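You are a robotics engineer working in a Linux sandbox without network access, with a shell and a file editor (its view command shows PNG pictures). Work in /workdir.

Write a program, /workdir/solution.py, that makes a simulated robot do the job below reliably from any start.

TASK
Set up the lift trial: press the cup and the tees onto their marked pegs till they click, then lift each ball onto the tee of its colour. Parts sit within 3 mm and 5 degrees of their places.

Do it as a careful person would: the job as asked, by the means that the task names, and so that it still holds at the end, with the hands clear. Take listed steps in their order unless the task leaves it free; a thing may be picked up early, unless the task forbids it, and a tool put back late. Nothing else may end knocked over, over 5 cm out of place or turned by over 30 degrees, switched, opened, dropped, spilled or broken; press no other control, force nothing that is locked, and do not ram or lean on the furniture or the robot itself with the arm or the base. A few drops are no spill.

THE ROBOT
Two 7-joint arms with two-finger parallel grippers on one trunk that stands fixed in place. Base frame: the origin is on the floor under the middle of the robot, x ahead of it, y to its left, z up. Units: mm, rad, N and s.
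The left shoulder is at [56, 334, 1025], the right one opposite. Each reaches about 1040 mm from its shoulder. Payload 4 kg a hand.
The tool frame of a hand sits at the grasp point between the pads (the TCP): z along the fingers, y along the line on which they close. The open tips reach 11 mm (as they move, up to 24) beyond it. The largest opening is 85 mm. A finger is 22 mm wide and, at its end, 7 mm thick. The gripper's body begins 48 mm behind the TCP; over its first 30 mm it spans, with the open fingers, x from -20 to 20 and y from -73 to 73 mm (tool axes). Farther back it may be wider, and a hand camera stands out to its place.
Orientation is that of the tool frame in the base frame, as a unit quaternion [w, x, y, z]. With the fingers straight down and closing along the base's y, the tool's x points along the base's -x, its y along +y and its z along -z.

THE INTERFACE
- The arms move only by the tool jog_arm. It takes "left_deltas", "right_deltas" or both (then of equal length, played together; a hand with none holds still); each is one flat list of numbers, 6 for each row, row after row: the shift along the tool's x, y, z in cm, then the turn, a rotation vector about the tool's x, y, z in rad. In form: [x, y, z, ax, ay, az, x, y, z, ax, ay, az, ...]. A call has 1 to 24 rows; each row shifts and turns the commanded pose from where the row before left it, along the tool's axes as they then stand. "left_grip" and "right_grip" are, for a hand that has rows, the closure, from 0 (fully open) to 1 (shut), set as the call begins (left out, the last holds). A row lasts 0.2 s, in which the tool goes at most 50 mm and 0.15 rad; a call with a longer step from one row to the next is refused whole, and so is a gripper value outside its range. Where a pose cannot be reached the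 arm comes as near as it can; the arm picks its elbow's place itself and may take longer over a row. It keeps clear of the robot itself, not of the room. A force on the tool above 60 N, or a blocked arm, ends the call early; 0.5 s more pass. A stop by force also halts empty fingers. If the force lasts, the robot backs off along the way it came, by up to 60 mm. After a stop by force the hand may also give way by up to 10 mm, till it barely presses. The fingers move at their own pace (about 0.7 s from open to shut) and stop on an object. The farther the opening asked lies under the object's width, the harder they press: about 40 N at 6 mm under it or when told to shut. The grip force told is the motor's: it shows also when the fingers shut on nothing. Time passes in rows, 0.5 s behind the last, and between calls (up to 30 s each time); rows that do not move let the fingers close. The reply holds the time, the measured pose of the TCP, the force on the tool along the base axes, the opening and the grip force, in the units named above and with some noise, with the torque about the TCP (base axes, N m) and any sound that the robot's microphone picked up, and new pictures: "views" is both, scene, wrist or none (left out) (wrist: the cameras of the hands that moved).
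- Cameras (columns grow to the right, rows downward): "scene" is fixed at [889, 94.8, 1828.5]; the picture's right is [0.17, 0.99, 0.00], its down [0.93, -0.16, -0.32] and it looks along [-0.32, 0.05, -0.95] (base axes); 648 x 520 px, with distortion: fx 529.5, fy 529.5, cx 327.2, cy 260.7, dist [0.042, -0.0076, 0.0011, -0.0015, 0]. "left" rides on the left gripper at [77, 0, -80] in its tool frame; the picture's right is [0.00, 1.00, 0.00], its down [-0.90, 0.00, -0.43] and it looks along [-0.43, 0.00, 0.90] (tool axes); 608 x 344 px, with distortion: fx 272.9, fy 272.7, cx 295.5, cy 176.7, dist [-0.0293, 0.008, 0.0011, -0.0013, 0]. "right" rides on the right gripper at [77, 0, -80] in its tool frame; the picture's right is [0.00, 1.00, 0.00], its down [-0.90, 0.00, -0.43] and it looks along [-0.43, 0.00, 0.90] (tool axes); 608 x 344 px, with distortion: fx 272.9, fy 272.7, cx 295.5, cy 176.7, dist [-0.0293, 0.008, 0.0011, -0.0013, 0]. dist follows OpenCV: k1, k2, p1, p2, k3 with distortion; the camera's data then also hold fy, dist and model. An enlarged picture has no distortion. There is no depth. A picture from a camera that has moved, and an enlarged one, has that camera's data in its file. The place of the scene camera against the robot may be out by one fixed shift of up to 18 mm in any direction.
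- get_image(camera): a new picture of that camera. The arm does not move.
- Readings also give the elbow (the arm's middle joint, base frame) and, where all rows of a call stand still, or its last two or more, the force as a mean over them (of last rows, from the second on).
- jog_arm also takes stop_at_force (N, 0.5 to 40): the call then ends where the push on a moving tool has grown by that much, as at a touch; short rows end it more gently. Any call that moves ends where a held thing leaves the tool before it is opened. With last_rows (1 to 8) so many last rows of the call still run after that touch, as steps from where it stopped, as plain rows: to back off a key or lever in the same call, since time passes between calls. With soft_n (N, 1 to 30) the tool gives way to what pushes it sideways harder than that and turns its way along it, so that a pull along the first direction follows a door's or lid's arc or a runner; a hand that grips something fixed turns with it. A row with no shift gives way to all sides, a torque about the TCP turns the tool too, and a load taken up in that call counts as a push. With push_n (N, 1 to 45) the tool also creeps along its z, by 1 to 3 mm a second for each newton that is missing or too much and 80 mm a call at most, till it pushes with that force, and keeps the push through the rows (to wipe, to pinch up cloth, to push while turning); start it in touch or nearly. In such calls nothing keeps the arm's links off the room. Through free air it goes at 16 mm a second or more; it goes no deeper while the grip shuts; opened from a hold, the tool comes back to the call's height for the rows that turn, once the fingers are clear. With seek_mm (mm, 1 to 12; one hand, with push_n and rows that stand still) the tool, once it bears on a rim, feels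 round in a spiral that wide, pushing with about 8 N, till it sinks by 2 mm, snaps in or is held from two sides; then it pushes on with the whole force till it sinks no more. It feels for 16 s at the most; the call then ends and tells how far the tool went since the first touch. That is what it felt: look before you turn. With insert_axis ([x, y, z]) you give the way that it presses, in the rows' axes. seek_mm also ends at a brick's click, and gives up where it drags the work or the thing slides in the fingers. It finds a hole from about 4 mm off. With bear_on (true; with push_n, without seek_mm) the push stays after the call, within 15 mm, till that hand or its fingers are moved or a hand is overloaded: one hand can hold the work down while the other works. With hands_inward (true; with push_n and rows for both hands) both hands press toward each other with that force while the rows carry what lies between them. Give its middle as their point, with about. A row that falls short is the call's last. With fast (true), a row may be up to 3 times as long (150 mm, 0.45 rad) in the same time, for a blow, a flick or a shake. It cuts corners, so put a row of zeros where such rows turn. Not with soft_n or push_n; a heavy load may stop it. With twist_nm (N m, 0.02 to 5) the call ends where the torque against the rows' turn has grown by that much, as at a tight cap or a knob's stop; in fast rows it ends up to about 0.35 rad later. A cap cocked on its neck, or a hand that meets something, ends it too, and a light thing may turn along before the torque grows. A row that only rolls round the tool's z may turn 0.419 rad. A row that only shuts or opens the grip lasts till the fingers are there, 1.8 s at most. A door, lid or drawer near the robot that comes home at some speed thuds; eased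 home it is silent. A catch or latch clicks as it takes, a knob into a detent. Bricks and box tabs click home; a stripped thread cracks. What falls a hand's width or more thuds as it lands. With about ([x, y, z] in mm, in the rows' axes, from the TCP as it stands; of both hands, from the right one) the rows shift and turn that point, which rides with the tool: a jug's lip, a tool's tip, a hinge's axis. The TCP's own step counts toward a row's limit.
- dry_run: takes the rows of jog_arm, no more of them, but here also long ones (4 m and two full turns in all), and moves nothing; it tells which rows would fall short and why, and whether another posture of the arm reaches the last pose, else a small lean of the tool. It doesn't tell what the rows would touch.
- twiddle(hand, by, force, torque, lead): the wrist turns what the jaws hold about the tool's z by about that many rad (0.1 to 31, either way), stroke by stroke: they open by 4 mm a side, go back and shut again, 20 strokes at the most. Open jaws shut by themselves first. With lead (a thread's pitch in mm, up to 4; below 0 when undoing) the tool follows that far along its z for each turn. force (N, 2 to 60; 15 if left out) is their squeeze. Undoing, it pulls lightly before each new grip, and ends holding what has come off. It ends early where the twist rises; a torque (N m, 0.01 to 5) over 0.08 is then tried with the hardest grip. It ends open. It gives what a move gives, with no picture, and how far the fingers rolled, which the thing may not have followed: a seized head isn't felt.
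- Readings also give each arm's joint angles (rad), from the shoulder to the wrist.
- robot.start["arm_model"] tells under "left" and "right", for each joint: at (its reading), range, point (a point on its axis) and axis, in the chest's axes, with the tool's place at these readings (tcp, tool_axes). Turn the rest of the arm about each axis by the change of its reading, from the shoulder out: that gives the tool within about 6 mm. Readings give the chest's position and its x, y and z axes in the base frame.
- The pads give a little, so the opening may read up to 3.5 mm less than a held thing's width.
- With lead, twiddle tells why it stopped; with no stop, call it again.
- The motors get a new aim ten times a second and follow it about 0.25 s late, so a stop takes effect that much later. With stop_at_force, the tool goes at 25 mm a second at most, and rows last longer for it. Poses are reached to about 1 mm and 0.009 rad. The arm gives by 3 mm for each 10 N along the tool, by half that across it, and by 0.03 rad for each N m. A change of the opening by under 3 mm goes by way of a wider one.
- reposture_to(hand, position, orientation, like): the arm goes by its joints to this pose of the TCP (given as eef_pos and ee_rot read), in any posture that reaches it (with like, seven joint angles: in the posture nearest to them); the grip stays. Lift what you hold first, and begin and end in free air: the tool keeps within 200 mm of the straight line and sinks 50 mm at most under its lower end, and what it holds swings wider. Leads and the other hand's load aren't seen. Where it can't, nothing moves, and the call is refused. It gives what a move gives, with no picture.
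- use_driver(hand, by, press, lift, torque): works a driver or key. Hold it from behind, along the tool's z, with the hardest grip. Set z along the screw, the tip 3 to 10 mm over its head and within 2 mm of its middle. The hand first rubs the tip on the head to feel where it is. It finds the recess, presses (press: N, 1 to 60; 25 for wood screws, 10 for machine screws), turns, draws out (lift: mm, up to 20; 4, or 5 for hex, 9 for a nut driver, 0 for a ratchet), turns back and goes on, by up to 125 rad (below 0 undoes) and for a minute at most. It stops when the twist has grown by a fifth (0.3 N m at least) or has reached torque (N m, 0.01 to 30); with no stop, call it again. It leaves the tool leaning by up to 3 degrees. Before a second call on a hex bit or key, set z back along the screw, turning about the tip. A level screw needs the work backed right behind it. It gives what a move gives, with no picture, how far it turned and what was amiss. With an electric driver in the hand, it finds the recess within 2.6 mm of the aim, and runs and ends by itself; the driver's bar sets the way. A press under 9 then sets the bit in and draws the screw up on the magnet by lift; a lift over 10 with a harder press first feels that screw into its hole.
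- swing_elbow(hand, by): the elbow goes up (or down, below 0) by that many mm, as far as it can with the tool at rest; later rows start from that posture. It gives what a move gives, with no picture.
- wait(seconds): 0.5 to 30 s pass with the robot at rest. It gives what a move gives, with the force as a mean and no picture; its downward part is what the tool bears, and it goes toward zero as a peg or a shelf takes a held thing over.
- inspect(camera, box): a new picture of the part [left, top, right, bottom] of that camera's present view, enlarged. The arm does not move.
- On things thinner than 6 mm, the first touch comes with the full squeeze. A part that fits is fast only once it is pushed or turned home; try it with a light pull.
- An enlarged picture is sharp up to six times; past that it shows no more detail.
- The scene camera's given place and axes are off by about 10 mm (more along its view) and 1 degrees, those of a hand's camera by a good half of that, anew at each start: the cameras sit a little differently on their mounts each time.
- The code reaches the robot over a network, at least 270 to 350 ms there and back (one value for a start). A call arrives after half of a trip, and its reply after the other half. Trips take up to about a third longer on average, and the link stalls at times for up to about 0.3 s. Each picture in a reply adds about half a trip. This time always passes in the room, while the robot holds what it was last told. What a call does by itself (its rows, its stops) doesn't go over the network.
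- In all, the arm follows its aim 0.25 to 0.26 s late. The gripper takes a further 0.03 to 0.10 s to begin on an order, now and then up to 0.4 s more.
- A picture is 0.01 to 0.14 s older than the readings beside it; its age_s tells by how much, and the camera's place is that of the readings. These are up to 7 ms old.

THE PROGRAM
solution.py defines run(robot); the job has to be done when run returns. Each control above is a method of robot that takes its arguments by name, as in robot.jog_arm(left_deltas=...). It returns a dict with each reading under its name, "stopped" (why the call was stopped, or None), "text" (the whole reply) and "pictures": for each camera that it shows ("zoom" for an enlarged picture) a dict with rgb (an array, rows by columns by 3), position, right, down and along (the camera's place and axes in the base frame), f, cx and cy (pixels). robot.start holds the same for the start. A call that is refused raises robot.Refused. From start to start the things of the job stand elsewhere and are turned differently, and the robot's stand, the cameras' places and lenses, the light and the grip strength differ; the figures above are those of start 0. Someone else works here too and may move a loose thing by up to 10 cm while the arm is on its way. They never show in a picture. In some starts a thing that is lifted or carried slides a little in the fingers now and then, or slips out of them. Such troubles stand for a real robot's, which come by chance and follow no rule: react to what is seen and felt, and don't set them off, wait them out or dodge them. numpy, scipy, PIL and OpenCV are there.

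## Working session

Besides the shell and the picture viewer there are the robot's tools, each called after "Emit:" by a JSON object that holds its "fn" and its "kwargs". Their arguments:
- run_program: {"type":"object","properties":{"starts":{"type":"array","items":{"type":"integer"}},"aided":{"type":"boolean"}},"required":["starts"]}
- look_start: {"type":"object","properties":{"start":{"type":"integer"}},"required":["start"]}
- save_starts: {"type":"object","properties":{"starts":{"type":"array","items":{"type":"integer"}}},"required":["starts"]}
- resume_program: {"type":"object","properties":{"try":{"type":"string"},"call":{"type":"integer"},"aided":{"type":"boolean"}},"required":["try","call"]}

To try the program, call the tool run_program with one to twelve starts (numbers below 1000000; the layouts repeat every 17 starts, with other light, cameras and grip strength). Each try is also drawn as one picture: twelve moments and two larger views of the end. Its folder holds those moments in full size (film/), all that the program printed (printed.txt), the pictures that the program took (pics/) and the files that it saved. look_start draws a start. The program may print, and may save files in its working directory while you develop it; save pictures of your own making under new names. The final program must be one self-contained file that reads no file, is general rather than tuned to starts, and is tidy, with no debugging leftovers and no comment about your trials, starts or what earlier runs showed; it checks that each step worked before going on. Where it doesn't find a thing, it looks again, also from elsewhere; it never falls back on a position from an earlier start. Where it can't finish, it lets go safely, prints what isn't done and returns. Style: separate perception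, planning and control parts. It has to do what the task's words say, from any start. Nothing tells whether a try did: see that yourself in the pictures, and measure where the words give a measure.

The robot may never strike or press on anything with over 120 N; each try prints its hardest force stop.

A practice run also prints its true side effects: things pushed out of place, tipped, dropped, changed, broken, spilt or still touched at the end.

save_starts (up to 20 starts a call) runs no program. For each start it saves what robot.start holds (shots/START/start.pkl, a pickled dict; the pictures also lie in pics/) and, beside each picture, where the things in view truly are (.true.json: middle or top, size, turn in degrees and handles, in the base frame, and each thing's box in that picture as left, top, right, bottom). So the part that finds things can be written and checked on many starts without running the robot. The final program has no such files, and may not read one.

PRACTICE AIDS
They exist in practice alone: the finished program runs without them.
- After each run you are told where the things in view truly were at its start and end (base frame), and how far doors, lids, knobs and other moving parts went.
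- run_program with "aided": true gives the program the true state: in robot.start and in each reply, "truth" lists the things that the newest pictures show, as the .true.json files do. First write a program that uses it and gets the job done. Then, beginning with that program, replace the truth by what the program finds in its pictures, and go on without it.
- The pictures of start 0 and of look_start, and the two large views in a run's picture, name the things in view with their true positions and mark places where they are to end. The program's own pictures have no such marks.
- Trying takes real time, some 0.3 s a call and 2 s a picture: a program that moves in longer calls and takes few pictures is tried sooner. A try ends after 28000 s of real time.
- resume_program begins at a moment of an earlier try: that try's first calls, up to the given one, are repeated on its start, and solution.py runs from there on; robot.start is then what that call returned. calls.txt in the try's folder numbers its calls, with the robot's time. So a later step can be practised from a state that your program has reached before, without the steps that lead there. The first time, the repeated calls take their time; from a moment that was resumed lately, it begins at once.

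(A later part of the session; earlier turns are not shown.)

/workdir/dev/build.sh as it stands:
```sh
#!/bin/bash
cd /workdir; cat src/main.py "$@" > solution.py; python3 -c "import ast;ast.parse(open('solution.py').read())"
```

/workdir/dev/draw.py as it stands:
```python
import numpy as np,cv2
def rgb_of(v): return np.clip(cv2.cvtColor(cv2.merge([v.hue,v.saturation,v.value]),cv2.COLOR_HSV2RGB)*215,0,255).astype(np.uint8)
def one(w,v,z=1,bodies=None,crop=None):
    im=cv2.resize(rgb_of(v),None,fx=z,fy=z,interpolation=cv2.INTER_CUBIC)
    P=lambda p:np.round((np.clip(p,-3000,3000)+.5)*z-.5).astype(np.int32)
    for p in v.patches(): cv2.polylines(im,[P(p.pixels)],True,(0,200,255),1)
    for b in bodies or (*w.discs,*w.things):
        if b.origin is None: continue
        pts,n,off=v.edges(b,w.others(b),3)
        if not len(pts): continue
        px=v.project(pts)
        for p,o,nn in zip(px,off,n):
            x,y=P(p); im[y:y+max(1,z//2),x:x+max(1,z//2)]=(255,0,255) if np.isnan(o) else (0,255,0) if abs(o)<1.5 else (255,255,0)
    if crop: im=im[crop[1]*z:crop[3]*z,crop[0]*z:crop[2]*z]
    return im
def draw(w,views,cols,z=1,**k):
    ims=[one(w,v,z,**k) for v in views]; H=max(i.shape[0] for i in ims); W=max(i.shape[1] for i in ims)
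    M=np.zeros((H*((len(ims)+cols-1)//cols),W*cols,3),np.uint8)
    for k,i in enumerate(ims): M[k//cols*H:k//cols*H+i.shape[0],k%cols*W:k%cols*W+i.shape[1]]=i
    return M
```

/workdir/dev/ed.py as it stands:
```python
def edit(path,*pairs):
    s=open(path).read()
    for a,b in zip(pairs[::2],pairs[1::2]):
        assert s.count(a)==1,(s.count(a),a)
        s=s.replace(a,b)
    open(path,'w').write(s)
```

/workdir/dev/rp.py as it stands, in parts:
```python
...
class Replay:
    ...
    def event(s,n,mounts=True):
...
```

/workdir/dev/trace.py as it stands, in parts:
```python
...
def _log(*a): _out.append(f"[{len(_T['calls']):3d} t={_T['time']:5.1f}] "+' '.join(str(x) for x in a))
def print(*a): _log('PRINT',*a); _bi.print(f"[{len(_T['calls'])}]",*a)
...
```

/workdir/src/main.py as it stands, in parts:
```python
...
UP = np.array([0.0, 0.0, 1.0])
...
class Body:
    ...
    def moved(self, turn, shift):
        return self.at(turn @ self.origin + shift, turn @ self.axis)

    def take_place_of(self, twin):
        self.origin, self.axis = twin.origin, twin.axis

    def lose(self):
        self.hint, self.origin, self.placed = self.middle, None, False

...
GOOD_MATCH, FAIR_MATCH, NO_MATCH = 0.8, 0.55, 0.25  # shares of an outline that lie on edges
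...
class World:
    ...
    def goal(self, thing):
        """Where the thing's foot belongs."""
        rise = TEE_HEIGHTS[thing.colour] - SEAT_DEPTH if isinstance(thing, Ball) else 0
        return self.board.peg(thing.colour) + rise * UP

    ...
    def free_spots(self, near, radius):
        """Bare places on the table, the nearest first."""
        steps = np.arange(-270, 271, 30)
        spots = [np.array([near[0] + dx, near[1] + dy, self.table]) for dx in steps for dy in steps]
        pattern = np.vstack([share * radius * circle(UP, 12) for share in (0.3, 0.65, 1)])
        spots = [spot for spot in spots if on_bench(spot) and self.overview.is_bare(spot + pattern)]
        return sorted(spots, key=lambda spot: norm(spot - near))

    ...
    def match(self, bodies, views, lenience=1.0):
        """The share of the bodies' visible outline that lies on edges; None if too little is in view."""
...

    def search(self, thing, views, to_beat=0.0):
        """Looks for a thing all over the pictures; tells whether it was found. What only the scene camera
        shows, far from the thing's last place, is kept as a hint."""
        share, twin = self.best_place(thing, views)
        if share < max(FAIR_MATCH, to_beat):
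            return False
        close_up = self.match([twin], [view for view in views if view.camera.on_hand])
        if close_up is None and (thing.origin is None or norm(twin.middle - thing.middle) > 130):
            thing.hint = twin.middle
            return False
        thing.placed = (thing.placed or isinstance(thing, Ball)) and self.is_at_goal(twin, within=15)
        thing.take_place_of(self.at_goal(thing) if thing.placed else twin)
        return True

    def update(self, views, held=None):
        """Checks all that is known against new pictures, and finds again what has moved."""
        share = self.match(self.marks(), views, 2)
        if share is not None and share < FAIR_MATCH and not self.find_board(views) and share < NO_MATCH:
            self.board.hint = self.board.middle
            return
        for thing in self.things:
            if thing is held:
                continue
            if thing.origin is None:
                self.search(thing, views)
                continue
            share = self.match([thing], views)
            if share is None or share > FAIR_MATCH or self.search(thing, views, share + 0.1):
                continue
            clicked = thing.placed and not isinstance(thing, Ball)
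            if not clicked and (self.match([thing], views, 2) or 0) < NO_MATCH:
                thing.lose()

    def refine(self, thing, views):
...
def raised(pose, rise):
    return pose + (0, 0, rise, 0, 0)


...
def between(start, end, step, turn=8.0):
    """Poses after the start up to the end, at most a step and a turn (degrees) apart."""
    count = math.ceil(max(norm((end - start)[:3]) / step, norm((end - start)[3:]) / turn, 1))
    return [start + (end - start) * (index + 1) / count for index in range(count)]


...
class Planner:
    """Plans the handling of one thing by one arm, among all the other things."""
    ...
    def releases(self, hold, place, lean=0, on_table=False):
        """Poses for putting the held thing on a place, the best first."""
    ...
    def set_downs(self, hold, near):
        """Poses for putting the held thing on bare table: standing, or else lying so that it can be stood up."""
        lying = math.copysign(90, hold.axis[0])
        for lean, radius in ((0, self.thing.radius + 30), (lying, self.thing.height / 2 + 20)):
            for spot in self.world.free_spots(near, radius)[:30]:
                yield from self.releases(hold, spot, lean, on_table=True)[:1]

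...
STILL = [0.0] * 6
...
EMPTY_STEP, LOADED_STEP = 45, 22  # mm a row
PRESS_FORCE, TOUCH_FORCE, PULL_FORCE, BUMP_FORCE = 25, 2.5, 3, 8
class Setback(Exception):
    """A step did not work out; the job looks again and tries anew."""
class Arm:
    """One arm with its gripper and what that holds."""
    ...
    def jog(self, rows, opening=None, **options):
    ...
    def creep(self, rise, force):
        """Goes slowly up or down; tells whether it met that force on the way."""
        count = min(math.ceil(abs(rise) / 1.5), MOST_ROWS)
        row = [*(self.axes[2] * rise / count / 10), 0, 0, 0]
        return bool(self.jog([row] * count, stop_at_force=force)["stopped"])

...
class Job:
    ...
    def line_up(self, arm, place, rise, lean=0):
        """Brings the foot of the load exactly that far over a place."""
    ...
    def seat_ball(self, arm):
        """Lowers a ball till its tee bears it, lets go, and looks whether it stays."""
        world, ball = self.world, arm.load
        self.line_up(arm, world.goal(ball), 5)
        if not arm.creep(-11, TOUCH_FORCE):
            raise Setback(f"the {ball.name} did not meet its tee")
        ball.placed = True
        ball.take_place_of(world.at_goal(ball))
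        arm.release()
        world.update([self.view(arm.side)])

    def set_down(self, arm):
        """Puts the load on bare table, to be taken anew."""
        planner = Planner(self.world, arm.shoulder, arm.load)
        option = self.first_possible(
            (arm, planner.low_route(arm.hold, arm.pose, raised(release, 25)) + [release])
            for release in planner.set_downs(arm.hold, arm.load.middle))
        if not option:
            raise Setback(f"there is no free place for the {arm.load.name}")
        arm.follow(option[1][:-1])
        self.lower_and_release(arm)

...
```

```bash
cd /workdir && grep -n "yellow ball:" runs/013_start13/trace.txt | cut -c1-220; cat > /tmp/e7.py <<'EOF'
from rp import *
R=Replay('013_start14')
w0,a,k=R.event(0); ov=a[1]
w,a,k=R.event(92); w.overview=ov
ball=w.balls[4]
r=R.T['calls'][295][2]; A=Rotation.from_quat(np.roll(r['left_ee_rot'],-1)).as_matrix(); P=np.array(r['left_eef_pos'])
r0=R.T['calls'][287][2]; A0=Rotation.from_quat(np.roll(r0['left_ee_rot'],-1)).as_matrix(); P0=np.array(r0['left_eef_pos'])
hold=ball.moved(A0.T,-A0.T@P0); ball.take_place_of(hold.moved(A,P)); print(hold.origin,hold.axis,ball.origin)
sp=w.free_spots(ball.middle,50); print(len(sp),np.array(sp[:10]))
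pl=Planner(w,np.array([56,334,1025.]),ball)
print(list(itertools.islice(pl.set_downs(hold,ball.middle),3)))
Image.fromarray(draw(w,[ov],1,2)).save('/workdir/v/a.png')
EOF
dev/py /tmp/e7.py
```

```text
21:[ 34 t= 69.8] ev5 update None 48.4s red ball:[0.0, 0.0, -0.9] yellow ball:[0.5, 0.3, -0.3] green ball:[0.7, 0.8, -0.1] blue ball:[0.6, 0.6, -0.1] purple ball:[-0.0, 0.3, -1.0] cup:[0.5, 0.2, -0.5] red tee:[0.9, -0.1, 
175:[184 t=346.8] ev54 update None 0.3s yellow ball:[-5.3, -8.2, -7.8] | board None | 0.86 0.62 0.72 0.95 0.58 None None None None None None
200:[208 t=384.2] ev62 update None 0.5s yellow ball:[-0.3, 1.0, -0.9] | board 0.92 | 0.94 0.99 0.70 0.87 0.93 None 0.88 None None None None
201:[208 t=384.2] ev63 refine True 0.0s yellow ball:[-0.3, 1.0, -0.9] match 0.99 moved [-0.0, 0.0, 0.0]
208:[215 t=398.4] ev65 refine True 0.0s yellow ball:[0.1, 0.0, -1.0] match 1.00 moved [0.4, -0.9, -0.1]
212:[218 t=403.7] ev67 refine True 0.1s yellow ball:[0.4, 0.1, -0.5] match 0.99 moved [0.3, 0.0, 0.5]
215:[223 t=409.4] ev68 refine_held True 0.1s yellow ball:[0.5, 0.3, -0.9] match 0.98 moved [0.6, -1.2, -0.6] axis [0.003, 0.009, 1.0]
[0.15 0.27 3.26] [ 0.5   0.   -0.87] [742.34 -83.76 888.85]
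25 [[ 682.34 -233.76  730.18]
 [ 862.34   36.24  730.18]
 [ 712.34 -263.76  730.18]
 [ 682.34 -263.76  730.18]
 [ 862.34   66.24  730.18]
 [ 892.34   66.24  730.18]
 [ 622.34   96.24  730.18]
 [ 682.34 -293.76  730.18]
 [ 652.34  126.24  730.18]
 [ 622.34  126.24  730.18]]
[]
```

View /workdir/v/a.png

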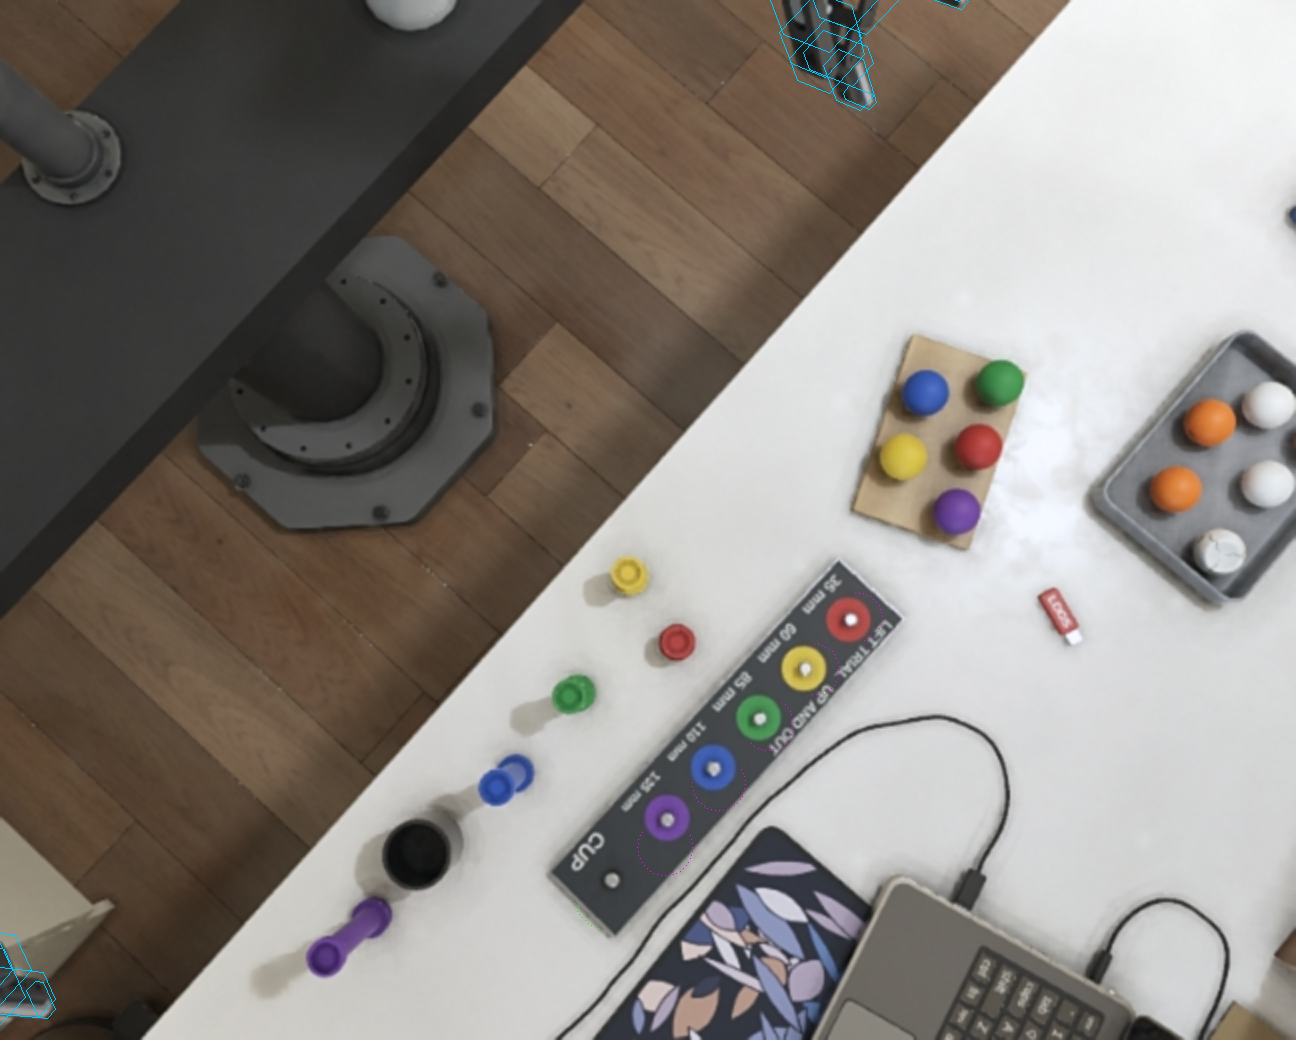

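```bash
cd /workdir && cat > /tmp/ed4.py <<'EOF'
from ed import edit
edit('/workdir/src/main.py',
'''            share = self.match([thing], views)
            if share is None or share > FAIR_MATCH or self.search(thing, views, share + 0.1):
                continue
            clicked = thing.placed and not isinstance(thing, Ball)
            if not clicked and (self.match([thing], views, 2) or 0) < NO_MATCH:
                thing.lose()
''','''            share = self.match([thing], views, 2)
            if share is None or share > FAIR_MATCH or self.search(thing, views):
                continue
            clicked = thing.placed and not isinstance(thing, Ball)
            if share < NO_MATCH and not clicked:
                thing.lose()
''',
'def search(self, thing, views, to_beat=0.0):','def search(self, thing, views):',
'if share < max(FAIR_MATCH, to_beat):','if share < FAIR_MATCH:',
'self.releases(hold, spot, lean, on_table=True)','self.releases(hold, spot + 8 * UP, lean, on_table=True)',
'raised(release, 25)) + [release])','raised(release, 15)) + [release])',
'''        self.line_up(arm, world.goal(ball), 5)
        if not arm.creep(-11, TOUCH_FORCE):
            raise Setback(f"the {ball.name} did not meet its tee")
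''','''        self.line_up(arm, world.goal(ball), 6)
        arm.creep(-15, TOUCH_FORCE)
''',
)
EOF
dev/py /tmp/ed4.py; cat > dev/faults.py <<'EOF'


# ---------------- development add-on: drops things on purpose to exercise the recovery ----------------
_F={'rng':None,'n':{}}
P_PART,P_BALL,MOST=0.6,0.0,1
_follow=Arm.follow
def _follow2(s,route,opening=None,**o):
    if _F['rng'] is None: _F['rng']=np.random.default_rng(int(abs(np.sum(s.robot.start['left_eef_pos'])*10)))
    rng=_F['rng']
    if s.load and len(route)>2 and _F['n'].get(s.load.name,0)<MOST and rng.random()<(P_BALL if isinstance(s.load,Ball) else P_PART):
        _F['n'][s.load.name]=_F['n'].get(s.load.name,0)+1
        poses=[s.pose]
        for p in route: poses+=between(poses[-1],p,LOADED_STEP)
        rows=s.rows(poses[1:])[:24]; k=int(rng.integers(1,len(rows)))
        _log('DROP',s.load.name,k,len(rows))
        s.jog(rows[:k])
        s.jog(rows[k:k+2],opening=s.load.width+14)
        s.jog([STILL],opening=0)
        raise Setback('drop did not work')
    return _follow(s,route,opening,**o)
Arm.follow=_follow2
EOF
dev/build.sh dev/trace.py dev/faults.py
```

```text
(no output)
```

Emit:
{"fn": "run_program", "kwargs": {"starts": [15,16,100,101], "aided": true}}

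```text
start 15: the program ran to its end; ended at 966 s after 612 calls; force stops 0; side effects: tee purple on the floor; picture: runs/014_start15/film.png
truly, at the start (base frame, mm): trial board middle [730.0, -17.0, 741.0], turned -89.0 degrees; practice ball middle [768.0, 280.0, 764.0], turned -176.0 degrees; practice ball middle [712.0, 246.0, 764.0], turned -176.0 degrees; practice ball middle [765.0, 340.0, 764.0], turned -176.0 degrees; practice ball middle [709.0, 306.0, 764.0], turned -176.0 degrees; practice ball middle [772.0, 220.0, 764.0], turned -176.0 degrees; red tee middle [625.0, -53.0, 748.0], turned -70.0 degrees; yellow tee middle [616.0, 107.0, 760.0], turned -71.0 degrees; green tee middle [581.0, 19.0, 773.0], turned -88.0 degrees; blue tee middle [708.0, -245.0, 785.0], turned -65.0 degrees; purple tee middle [764.0, -320.0, 798.0], turned -95.0 degrees; catch cup middle [631.0, -268.0, 763.0], turned -115.0 degrees; ball rest middle [739.0, 278.0, 738.0], turned -86.0 degrees
truly, at the end (base frame, mm): trial board middle [730.0, -17.0, 741.0], turned -89.0 degrees; practice ball middle [768.0, 280.0, 764.0], turned -176.0 degrees; practice ball middle [712.0, 246.0, 764.0], turned -176.0 degrees; practice ball middle [765.0, 340.0, 764.0], turned -176.0 degrees; practice ball middle [709.0, 306.0, 764.0], turned -176.0 degrees; practice ball middle [772.0, 220.0, 764.0], turned -176.0 degrees; red tee middle [732.0, 133.0, 759.0], turned -81.0 degrees; yellow tee middle [733.0, 75.0, 771.0], turned -81.0 degrees; green tee middle [635.0, 42.0, 745.0], turned -90.0 degrees; blue tee middle [734.0, -41.0, 796.0], turned -52.0 degrees; purple tee middle [338.0, -266.0, 15.0], turned 42.0 degrees; catch cup middle [736.0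, -167.0, 774.0], turned 170.0 degrees; ball rest middle [739.0, 278.0, 738.0], turned -86.0 degrees
truly, parts that move: space bar slides from 0 (shut) to 1 (open) mm: -0 at the start, -0 to -0 on the way, -0 at the end; laptop power button slides from 0 (shut) to 1 (open) mm: -0 at the start, -0 to -0 on the way, -0 at the end
[46] Setback: the cup slipped out of the fingers.
[113] Setback: the yellow tee slipped out of the fingers.
[157] Setback: the green tee slipped out of the fingers.
[180] Setback: something is in the way of the green tee.
[191] Setback: there is no way to take the green tee.
[200] Setback: there is no way to take the green tee.
[209] Setback: there is no way to take the green tee.
[218] Setback: there is no way to take the green tee.
[232] Setback: the blue tee slipped out of the fingers.
[276] Setback: the purple tee slipped out of the fingers.
[345] The purple tee is nowhere on the table.
[420] The purple tee is nowhere on the table.
[428] Setback: there is no way to take the green tee.
[437] Setback: there is no way to take the green tee.
[446] Setback: there is no way to take the green tee.
[455] Setback: there is no way to take the green tee.
[464] Setback: there is no way to take the green tee.
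[473] Setback: there is no way to take the green tee.
[549] The purple tee is nowhere on the table.
[557] Setback: there is no way to take the green tee.
[566] Setback: there is no way to take the green tee.
[575] Setback: there is no way to take the green tee.
[584] Setback: there is no way to take the green tee.
[593] Setback: there is no way to take the green tee.
[602] Setback: there is no way to take the green tee.
[612] Not in place: red ball, yellow ball, green ball, blue ball, purple ball, green tee, purple tee.

start 16: the program ran to its end; ended at 884 s after 467 calls; force stops 0; side effects: none; picture: runs/014_start16/film.png
truly, at the start (base frame, mm): trial board middle [745.0, 0.0, 741.0], turned -90.0 degrees; practice ball middle [682.0, 328.0, 764.0], turned 149.0 degrees; practice ball middle [617.0, 332.0, 764.0], turned 149.0 degrees; practice ball middle [712.0, 379.0, 764.0], turned 149.0 degrees; practice ball middle [647.0, 383.0, 764.0], turned 149.0 degrees; practice ball middle [651.0, 276.0, 764.0], turned 149.0 degrees; red tee middle [656.0, 35.0, 748.0], turned -92.0 degrees; yellow tee middle [588.0, 65.0, 760.0], turned -100.0 degrees; green tee middle [571.0, 4.0, 773.0], turned -80.0 degrees; blue tee middle [708.0, -256.0, 785.0], turned -70.0 degrees; purple tee middle [666.0, -329.0, 798.0], turned -58.0 degrees; catch cup middle [596.0, -196.0, 763.0], turned -68.0 degrees; ball rest middle [657.0, 343.0, 738.0], turned -121.0 degrees
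truly, at the end (base frame, mm): trial board middle [745.0, 0.0, 741.0], turned -90.0 degrees; practice ball middle [749.0, 150.0, 793.0], turned 74.0 degrees; practice ball middle [749.0, 92.0, 818.0], turned -160.0 degrees; practice ball middle [749.0, 34.0, 843.0], turned 101.0 degrees; practice ball middle [749.0, -24.0, 868.0], turned 97.0 degrees; practice ball middle [749.0, -82.0, 893.0], turned 113.0 degrees; red tee middle [749.0, 150.0, 759.0], turned -168.0 degrees; yellow tee middle [749.0, 92.0, 771.0], turned -46.0 degrees; green tee middle [749.0, 34.0, 784.0], turned -71.0 degrees; blue tee middle [749.0, -24.0, 796.0], turned -61.0 degrees; purple tee middle [749.0, -82.0, 809.0], turned -38.0 degrees; catch cup middle [749.0, -150.0, 774.0], turned -173.0 degrees; ball rest middle [657.0, 342.0, 738.0], turned -121.0 degrees
truly, parts that move: space bar slides from 0 (shut) to 1 (open) mm: -0 at the start, -0 to -0 on the way, -0 at the end; laptop power button slides from 0 (shut) to 1 (open) mm: -0 at the start, -0 to -0 on the way, -0 at the end
[46] Setback: the cup slipped out of the fingers.
[101] The cup did not click.
[110] The cup did not click.
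[119] The cup did not click.
[123] Setback: the cup does not go onto its peg.
[191] Setback: the yellow tee slipped out of the fingers.
[255] Setback: the blue tee slipped out of the fingers.
[305] Setback: the board has moved.
[467] The lift trial is set up.

start 100: the program ran to its end; ended at 740 s after 424 calls; force stops 0; side effects: none; picture: runs/014_start100/film.png
truly, at the start (base frame, mm): trial board middle [730.0, -16.0, 741.0], turned -89.0 degrees; practice ball middle [768.0, 280.0, 764.0], turned -176.0 degrees; practice ball middle [712.0, 247.0, 764.0], turned -176.0 degrees; practice ball middle [765.0, 340.0, 764.0], turned -176.0 degrees; practice ball middle [709.0, 306.0, 764.0], turned -176.0 degrees; practice ball middle [772.0, 220.0, 764.0], turned -176.0 degrees; red tee middle [625.0, -53.0, 748.0], turned -70.0 degrees; yellow tee middle [616.0, 107.0, 760.0], turned -71.0 degrees; green tee middle [581.0, 19.0, 773.0], turned -88.0 degrees; blue tee middle [708.0, -245.0, 785.0], turned -65.0 degrees; purple tee middle [764.0, -319.0, 798.0], turned -95.0 degrees; catch cup middle [631.0, -267.0, 763.0], turned -115.0 degrees
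truly, at the end (base frame, mm): trial board middle [730.0, -16.0, 741.0], turned -89.0 degrees; practice ball middle [732.0, 134.0, 793.0], turned -158.0 degrees; practice ball middle [732.0, 76.0, 818.0], turned -142.0 degrees; practice ball middle [733.0, 18.0, 843.0], turned 128.0 degrees; practice ball middle [734.0, -40.0, 868.0], turned 137.0 degrees; practice ball middle [735.0, -98.0, 893.0], turned 169.0 degrees; red tee middle [732.0, 134.0, 759.0], turned -98.0 degrees; yellow tee middle [732.0, 76.0, 771.0], turned 59.0 degrees; green tee middle [733.0, 18.0, 784.0], turned -95.0 degrees; blue tee middle [734.0, -40.0, 796.0], turned -50.0 degrees; purple tee middle [735.0, -98.0, 809.0], turned -47.0 degrees; catch cup middle [736.0, -166.0, 774.0], turned -158.0 degrees; ball rest middle [740.0, 277.0, 738.0], turned -87.0 degrees
truly, parts that move: space bar slides from 0 (shut) to 1 (open) mm: -0 at the start, -0 to -0 on the way, -0 at the end; laptop power button slides from 0 (shut) to 1 (open) mm: -0 at the start, -0 to -0 on the way, -0 at the end
[63] Setback: the red tee slipped out of the fingers.
[106] Setback: the yellow tee slipped out of the fingers.
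[127] Setback: there is no way to take the yellow tee.
[136] Setback: there is no way to take the yellow tee.
[145] Setback: there is no way to take the yellow tee.
[154] Setback: there is no way to take the yellow tee.
[163] Setback: there is no way to take the yellow tee.
[176] Setback: the green tee slipped out of the fingers.
[242] Setback: the purple tee slipped out of the fingers.
[424] The lift trial is set up.

start 101: the program ran to its end; ended at 801 s after 443 calls; force stops 0; side effects: none; picture: runs/014_start101/film.png
truly, at the start (base frame, mm): trial board middle [745.0, 0.0, 741.0], turned -90.0 degrees; practice ball middle [682.0, 328.0, 764.0], turned 149.0 degrees; practice ball middle [617.0, 332.0, 764.0], turned 149.0 degrees; practice ball middle [712.0, 379.0, 764.0], turned 149.0 degrees; practice ball middle [647.0, 383.0, 764.0], turned 149.0 degrees; practice ball middle [651.0, 276.0, 764.0], turned 149.0 degrees; red tee middle [656.0, 35.0, 748.0], turned -92.0 degrees; yellow tee middle [588.0, 65.0, 760.0], turned -100.0 degrees; green tee middle [571.0, 4.0, 773.0], turned -80.0 degrees; blue tee middle [708.0, -256.0, 785.0], turned -70.0 degrees; purple tee middle [666.0, -329.0, 798.0], turned -58.0 degrees; catch cup middle [596.0, -196.0, 763.0], turned -68.0 degrees; ball rest middle [657.0, 343.0, 738.0], turned -121.0 degrees
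truly, at the end (base frame, mm): trial board middle [745.0, -1.0, 741.0], turned -90.0 degrees; practice ball middle [749.0, 149.0, 793.0], turned 74.0 degrees; practice ball middle [749.0, 91.0, 818.0], turned 9.0 degrees; practice ball middle [749.0, 33.0, 843.0], turned 100.0 degrees; practice ball middle [748.0, -25.0, 868.0], turned 96.0 degrees; practice ball middle [748.0, -83.0, 893.0], turned 113.0 degrees; red tee middle [749.0, 149.0, 759.0], turned -169.0 degrees; yellow tee middle [749.0, 91.0, 771.0], turned -23.0 degrees; green tee middle [749.0, 33.0, 784.0], turned -86.0 degrees; blue tee middle [748.0, -25.0, 796.0], turned -81.0 degrees; purple tee middle [748.0, -83.0, 809.0], turned 15.0 degrees; catch cup middle [748.0, -151.0, 774.0], turned 5.0 degrees; ball rest middle [657.0, 342.0, 738.0], turned -121.0 degrees
truly, parts that move: space bar slides from 0 (shut) to 1 (open) mm: -0 at the start, -0 to -0 on the way, -0 at the end; laptop power button slides from 0 (shut) to 1 (open) mm: -0 at the start, -0 to -0 on the way, -0 at the end
[47] Setback: the cup slipped out of the fingers.
[97] Setback: the cup does not sit in the fingers as it should.
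[212] Setback: the blue tee slipped out of the fingers.
[259] Setback: the purple tee slipped out of the fingers.
[443] The lift trial is set up.
```

```bash
cd /workdir; cat > dev/tl.sh <<'EOF'
#!/bin/bash
# tl.sh run from to : trace lines for calls from..to
awk -v a=$2 -v b=$3 '{s=$0; sub(/^\[ */,"",s); n=s+0; if(n>=a&&n<=b) print}' /workdir/runs/$1/trace.txt | grep -v fit_board | sed -E "s/'(left|right)_grip'/g/; s/'stop_at_force'/saf/; s/ q $//; s/(None )+/- /g" | cut -c1-${4:-230}
EOF
chmod +x dev/tl.sh; dev/tl.sh 014_start15 150 192; dev/tl.sh 014_start15 270 286
```

```text
[150 t=280.1] jog left 2 {saf: 8} [579.5, 19.6, 818.5] gap 41.6 F [0.3, -0.8, 0.0]
[151 t=280.1] ev42 update - 0.1s  | board 0.96 | - 0.97 0.93 0.98 - None
[151 t=280.1] ev43 refine True 0.0s green tee:[0.4, -0.3, 0.0] match 0.98 moved [-0.2, 0.2, -0.2]
[152 t=282.1] jog left 2 {} [578.1, 20.5, 816.4] gap 41.6 F [0.0, 0.9, -0.2]
[153 t=283.8] jog left 1 {g: 1.0} [578.2, 20.4, 816.6] gap 27.7 F [-0.7, 0.1, 0.1]
[154 t=283.8] DROP green tee 8 9
[155 t=286.8] jog left 8 {} [686.0, 37.3, 856.1] gap 27.7 F [0.1, -1.0, -0.4] q [-0.0, 0.0, 0.4, -0.0]
[156 t=288.0] jog left 1 {g: 0.51} [685.9, 37.9, 855.6] gap 42.3 F [-0.2, -0.4, 0.5]
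[157 t=289.5] jog left 1 {g: 1.0} [685.9, 37.9, 855.5] gap 0.0 F [-0.2, -0.6, -0.7]
[157 t=289.5] PRINT Setback: the green tee slipped out of the fingers.
[158 t=290.7] jog left 2 {} [686.2, 38.3, 904.7] gap 0.0 F [-0.9, 0.4, -1.8]
[159 t=293.0] ===== green tee
[160 t=294.2] jog left 2 {} [685.7, 38.4, 959.6] gap 0.0 F [-0.3, -0.4, -1.3]
[161 t=297.6] jog left 12 {g: 0.0} [500.9, 428.8, 1024.7] gap 85.1 F [-0.1, -0.7, 0.2] q [0.1, -0.3, 0.6, 0.6]
[162 t=299.3] reposture_to left [500.7, 429.0, 1024.7] [-0.459, 0.068, -0.131, 2.009, -0.281, 0.581, 0.527]
[163 t=299.3] ev44 update - 0.4s  | board 0.97 | 0.91 0.91 0.94 0.93 0.91 0.88 - ? 0.97 0.97
[165 t=303.7] jog left 11 {g: 0.0} [614.9, 67.1, 959.9] gap 85.1 F [-0.2, -0.1, -0.4] q [-0.4, -0.0, 0.7, 0.6]
[168 t=307.1] jog left 8 {g: 0.0} [542.6, 45.4, 958.0] gap 85.1 F [0.2, -0.3, -0.5] q [0.9, 0.1, 0.3, -0.8]
[170 t=307.1] ev45 update - 1.7s green tee:[-0.2, -0.2, 1.1] axis [-1.0, -0.01, -0.0] true tilt 92 | board 0.95 | 0.95 0.95 0.96 0.93 0.94 0.70 0.94 0.92 0.93 0.92 0.93
[171 t=307.1] dry_run right hand would fall short: row 20, 21, 22, 23, 24 (row 20: the arm would meet the other arm; short by 16.0 mm and 0.122 rad; no clear posture reaches the last
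[172 t=307.1] dry_run right hand would fall short: row 21, 22, 23, 24 (row 21: the arm would meet the other arm; short by 9.0 mm and 0.052 rad; no clear posture reaches the last pose
[173 t=307.1] dry_run right hand would fall short: row 22, 23, 24 (row 22: the arm would meet the other arm; short by 4.0 mm and 0.017 rad; no clear posture reaches the last pose fro
[175 t=314.6] jog left 7 {g: 0.52} [588.0, 42.5, 810.6] gap 41.3 F [-0.4, -0.3, -0.8] q [0.5, -0.1, 0.2, -0.6]
[177 t=314.6] ev46 update - 0.3s  | board 0.97 | 0.92 0.84 0.94 0.92 0.90 0.88 0.94 0.92 0.93 0.97 0.97
[177 t=314.6] ev47 refine True 0.1s green tee:[-0.5, -0.3, -0.5] axis [-1.0, -0.01, -0.04] true tilt 92 match 0.98 moved [-0.3, -0.2, 0.0]
[178 t=317.4] jog left 2 {} [586.8, 41.3, 808.0] gap 41.3 F [0.8, -0.8, 0.4]
[179 t=320.3] jog left 2 {saf: 8} [586.9, 40.8, 757.5] gap 41.3 F [0.1, 0.1, 0.0]
[180 t=320.3] ev48 update - 0.0s  | board - | - 0.95 - None
[180 t=320.3] ev49 refine True 0.1s green tee:[-0.8, -0.4, -0.8] axis [-1.0, -0.01, -0.07] true tilt 92 match 0.96 moved [-0.4, -0.1, 0.9]
[180 t=320.3] PRINT Setback: something is in the way of the green tee.
[181 t=322.1] jog left 2 {} [588.4, 41.2, 807.3] gap 41.3 F [0.2, -0.8, -0.7]
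[182 t=324.4] ===== green tee
[184 t=326.8] jog left 4 {} [587.6, 40.8, 958.6] gap 41.3 F [0.4, -0.6, 0.3]
[185 t=329.3] jog left 8 {g: 0.0} [613.3, 67.1, 958.5] gap 84.9 F [-0.4, 0.8, -0.2] q [-0.2, -0.1, 0.7, 0.6]
[188 t=332.6] jog left 8 {g: 0.0} [543.7, 44.4, 957.8] gap 84.9 F [0.0, -0.8, 0.5] q [0.9, -0.1, 0.3, -0.6]
[189 t=332.6] ev50 update - 0.3s  | board 0.95 | 0.96 0.96 0.95 0.96 0.93 0.61 0.91 0.94 0.94 0.88 0.87
[190 t=336.8] jog left 11 {g: 0.0} [498.3, 432.7, 1024.5] gap 84.9 F [0.4, -0.2, -0.4] q [0.9, -0.4, 0.6, 0.7]
[191 t=340.4] reposture_to left [498.0, 433.3, 1024.4] [-0.497, 0.068, -0.152, 2.012, -0.298, 0.585, 0.557]
[191 t=340.4] PRINT Setback: there is no way to take the green tee.
[192 t=342.7] ===== green tee
[270 t=466.8] ev69 update - 0.1s  | board - | - 0.99
[270 t=466.8] ev70 refine True 0.1s purple tee:[0.8, 1.0, -0.1] match 1.00 moved [-0.2, 0.0, -0.2]
[271 t=468.7] jog right 2 {} [761.8, -318.5, 867.8] gap 41.1 F [0.1, 0.2, 0.0]
[272 t=470.0] jog right 1 {g: 1.0} [761.7, -318.5, 867.7] gap 27.5 F [-0.6, 0.6, -0.9]
[273 t=470.0] DROP purple tee 14 19
[274 t=474.2] jog right 14 {} [702.4, -150.8, 967.9] gap 27.5 F [-0.1, -0.4, -0.3] q [-0.1, 0.1, 0.6, -0.1]
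[275 t=475.5] jog right 2 {g: 0.51} [688.1, -113.5, 968.7] gap 42.2 F [-0.2, -0.1, -0.3]
[276 t=476.9] jog right 1 {g: 1.0} [688.3, -113.6, 969.0] gap 0.0 F [0.3, 0.2, -1.1] q  heard: thud
[276 t=476.9] PRINT Setback: the purple tee slipped out of the fingers.
[277 t=479.2] ===== purple tee
[278 t=482.1] jog right 10 {g: 0.0} [500.3, -430.3, 1024.6] gap 85.3 F [0.0, -0.6, 0.3] q [-0.2, -0.3, 0.6, 0.5]
[279 t=483.2] reposture_to right [500.7, -429.9, 1024.4] [-0.482, 0.072, -0.15, 2.005, -0.281, 0.586, 0.532]
[280 t=483.2] ev71 update - 0.2s  | board 0.97 | 0.92 0.91 0.95 0.92 0.91 0.99 - 0.80 0.94 ?
[282 t=487.3] jog right 10 {g: 0.0} [656.1, -111.0, 957.5] gap 85.3 F [-1.0, 0.3, 0.1] q [0.2, 0.2, 0.8, -0.7]
[285 t=490.6] jog right 8 {g: 0.0} [655.3, -147.5, 960.9] gap 85.3 F [0.2, 0.5, 0.5] q [-0.8, 0.2, 0.3, 0.5]
```

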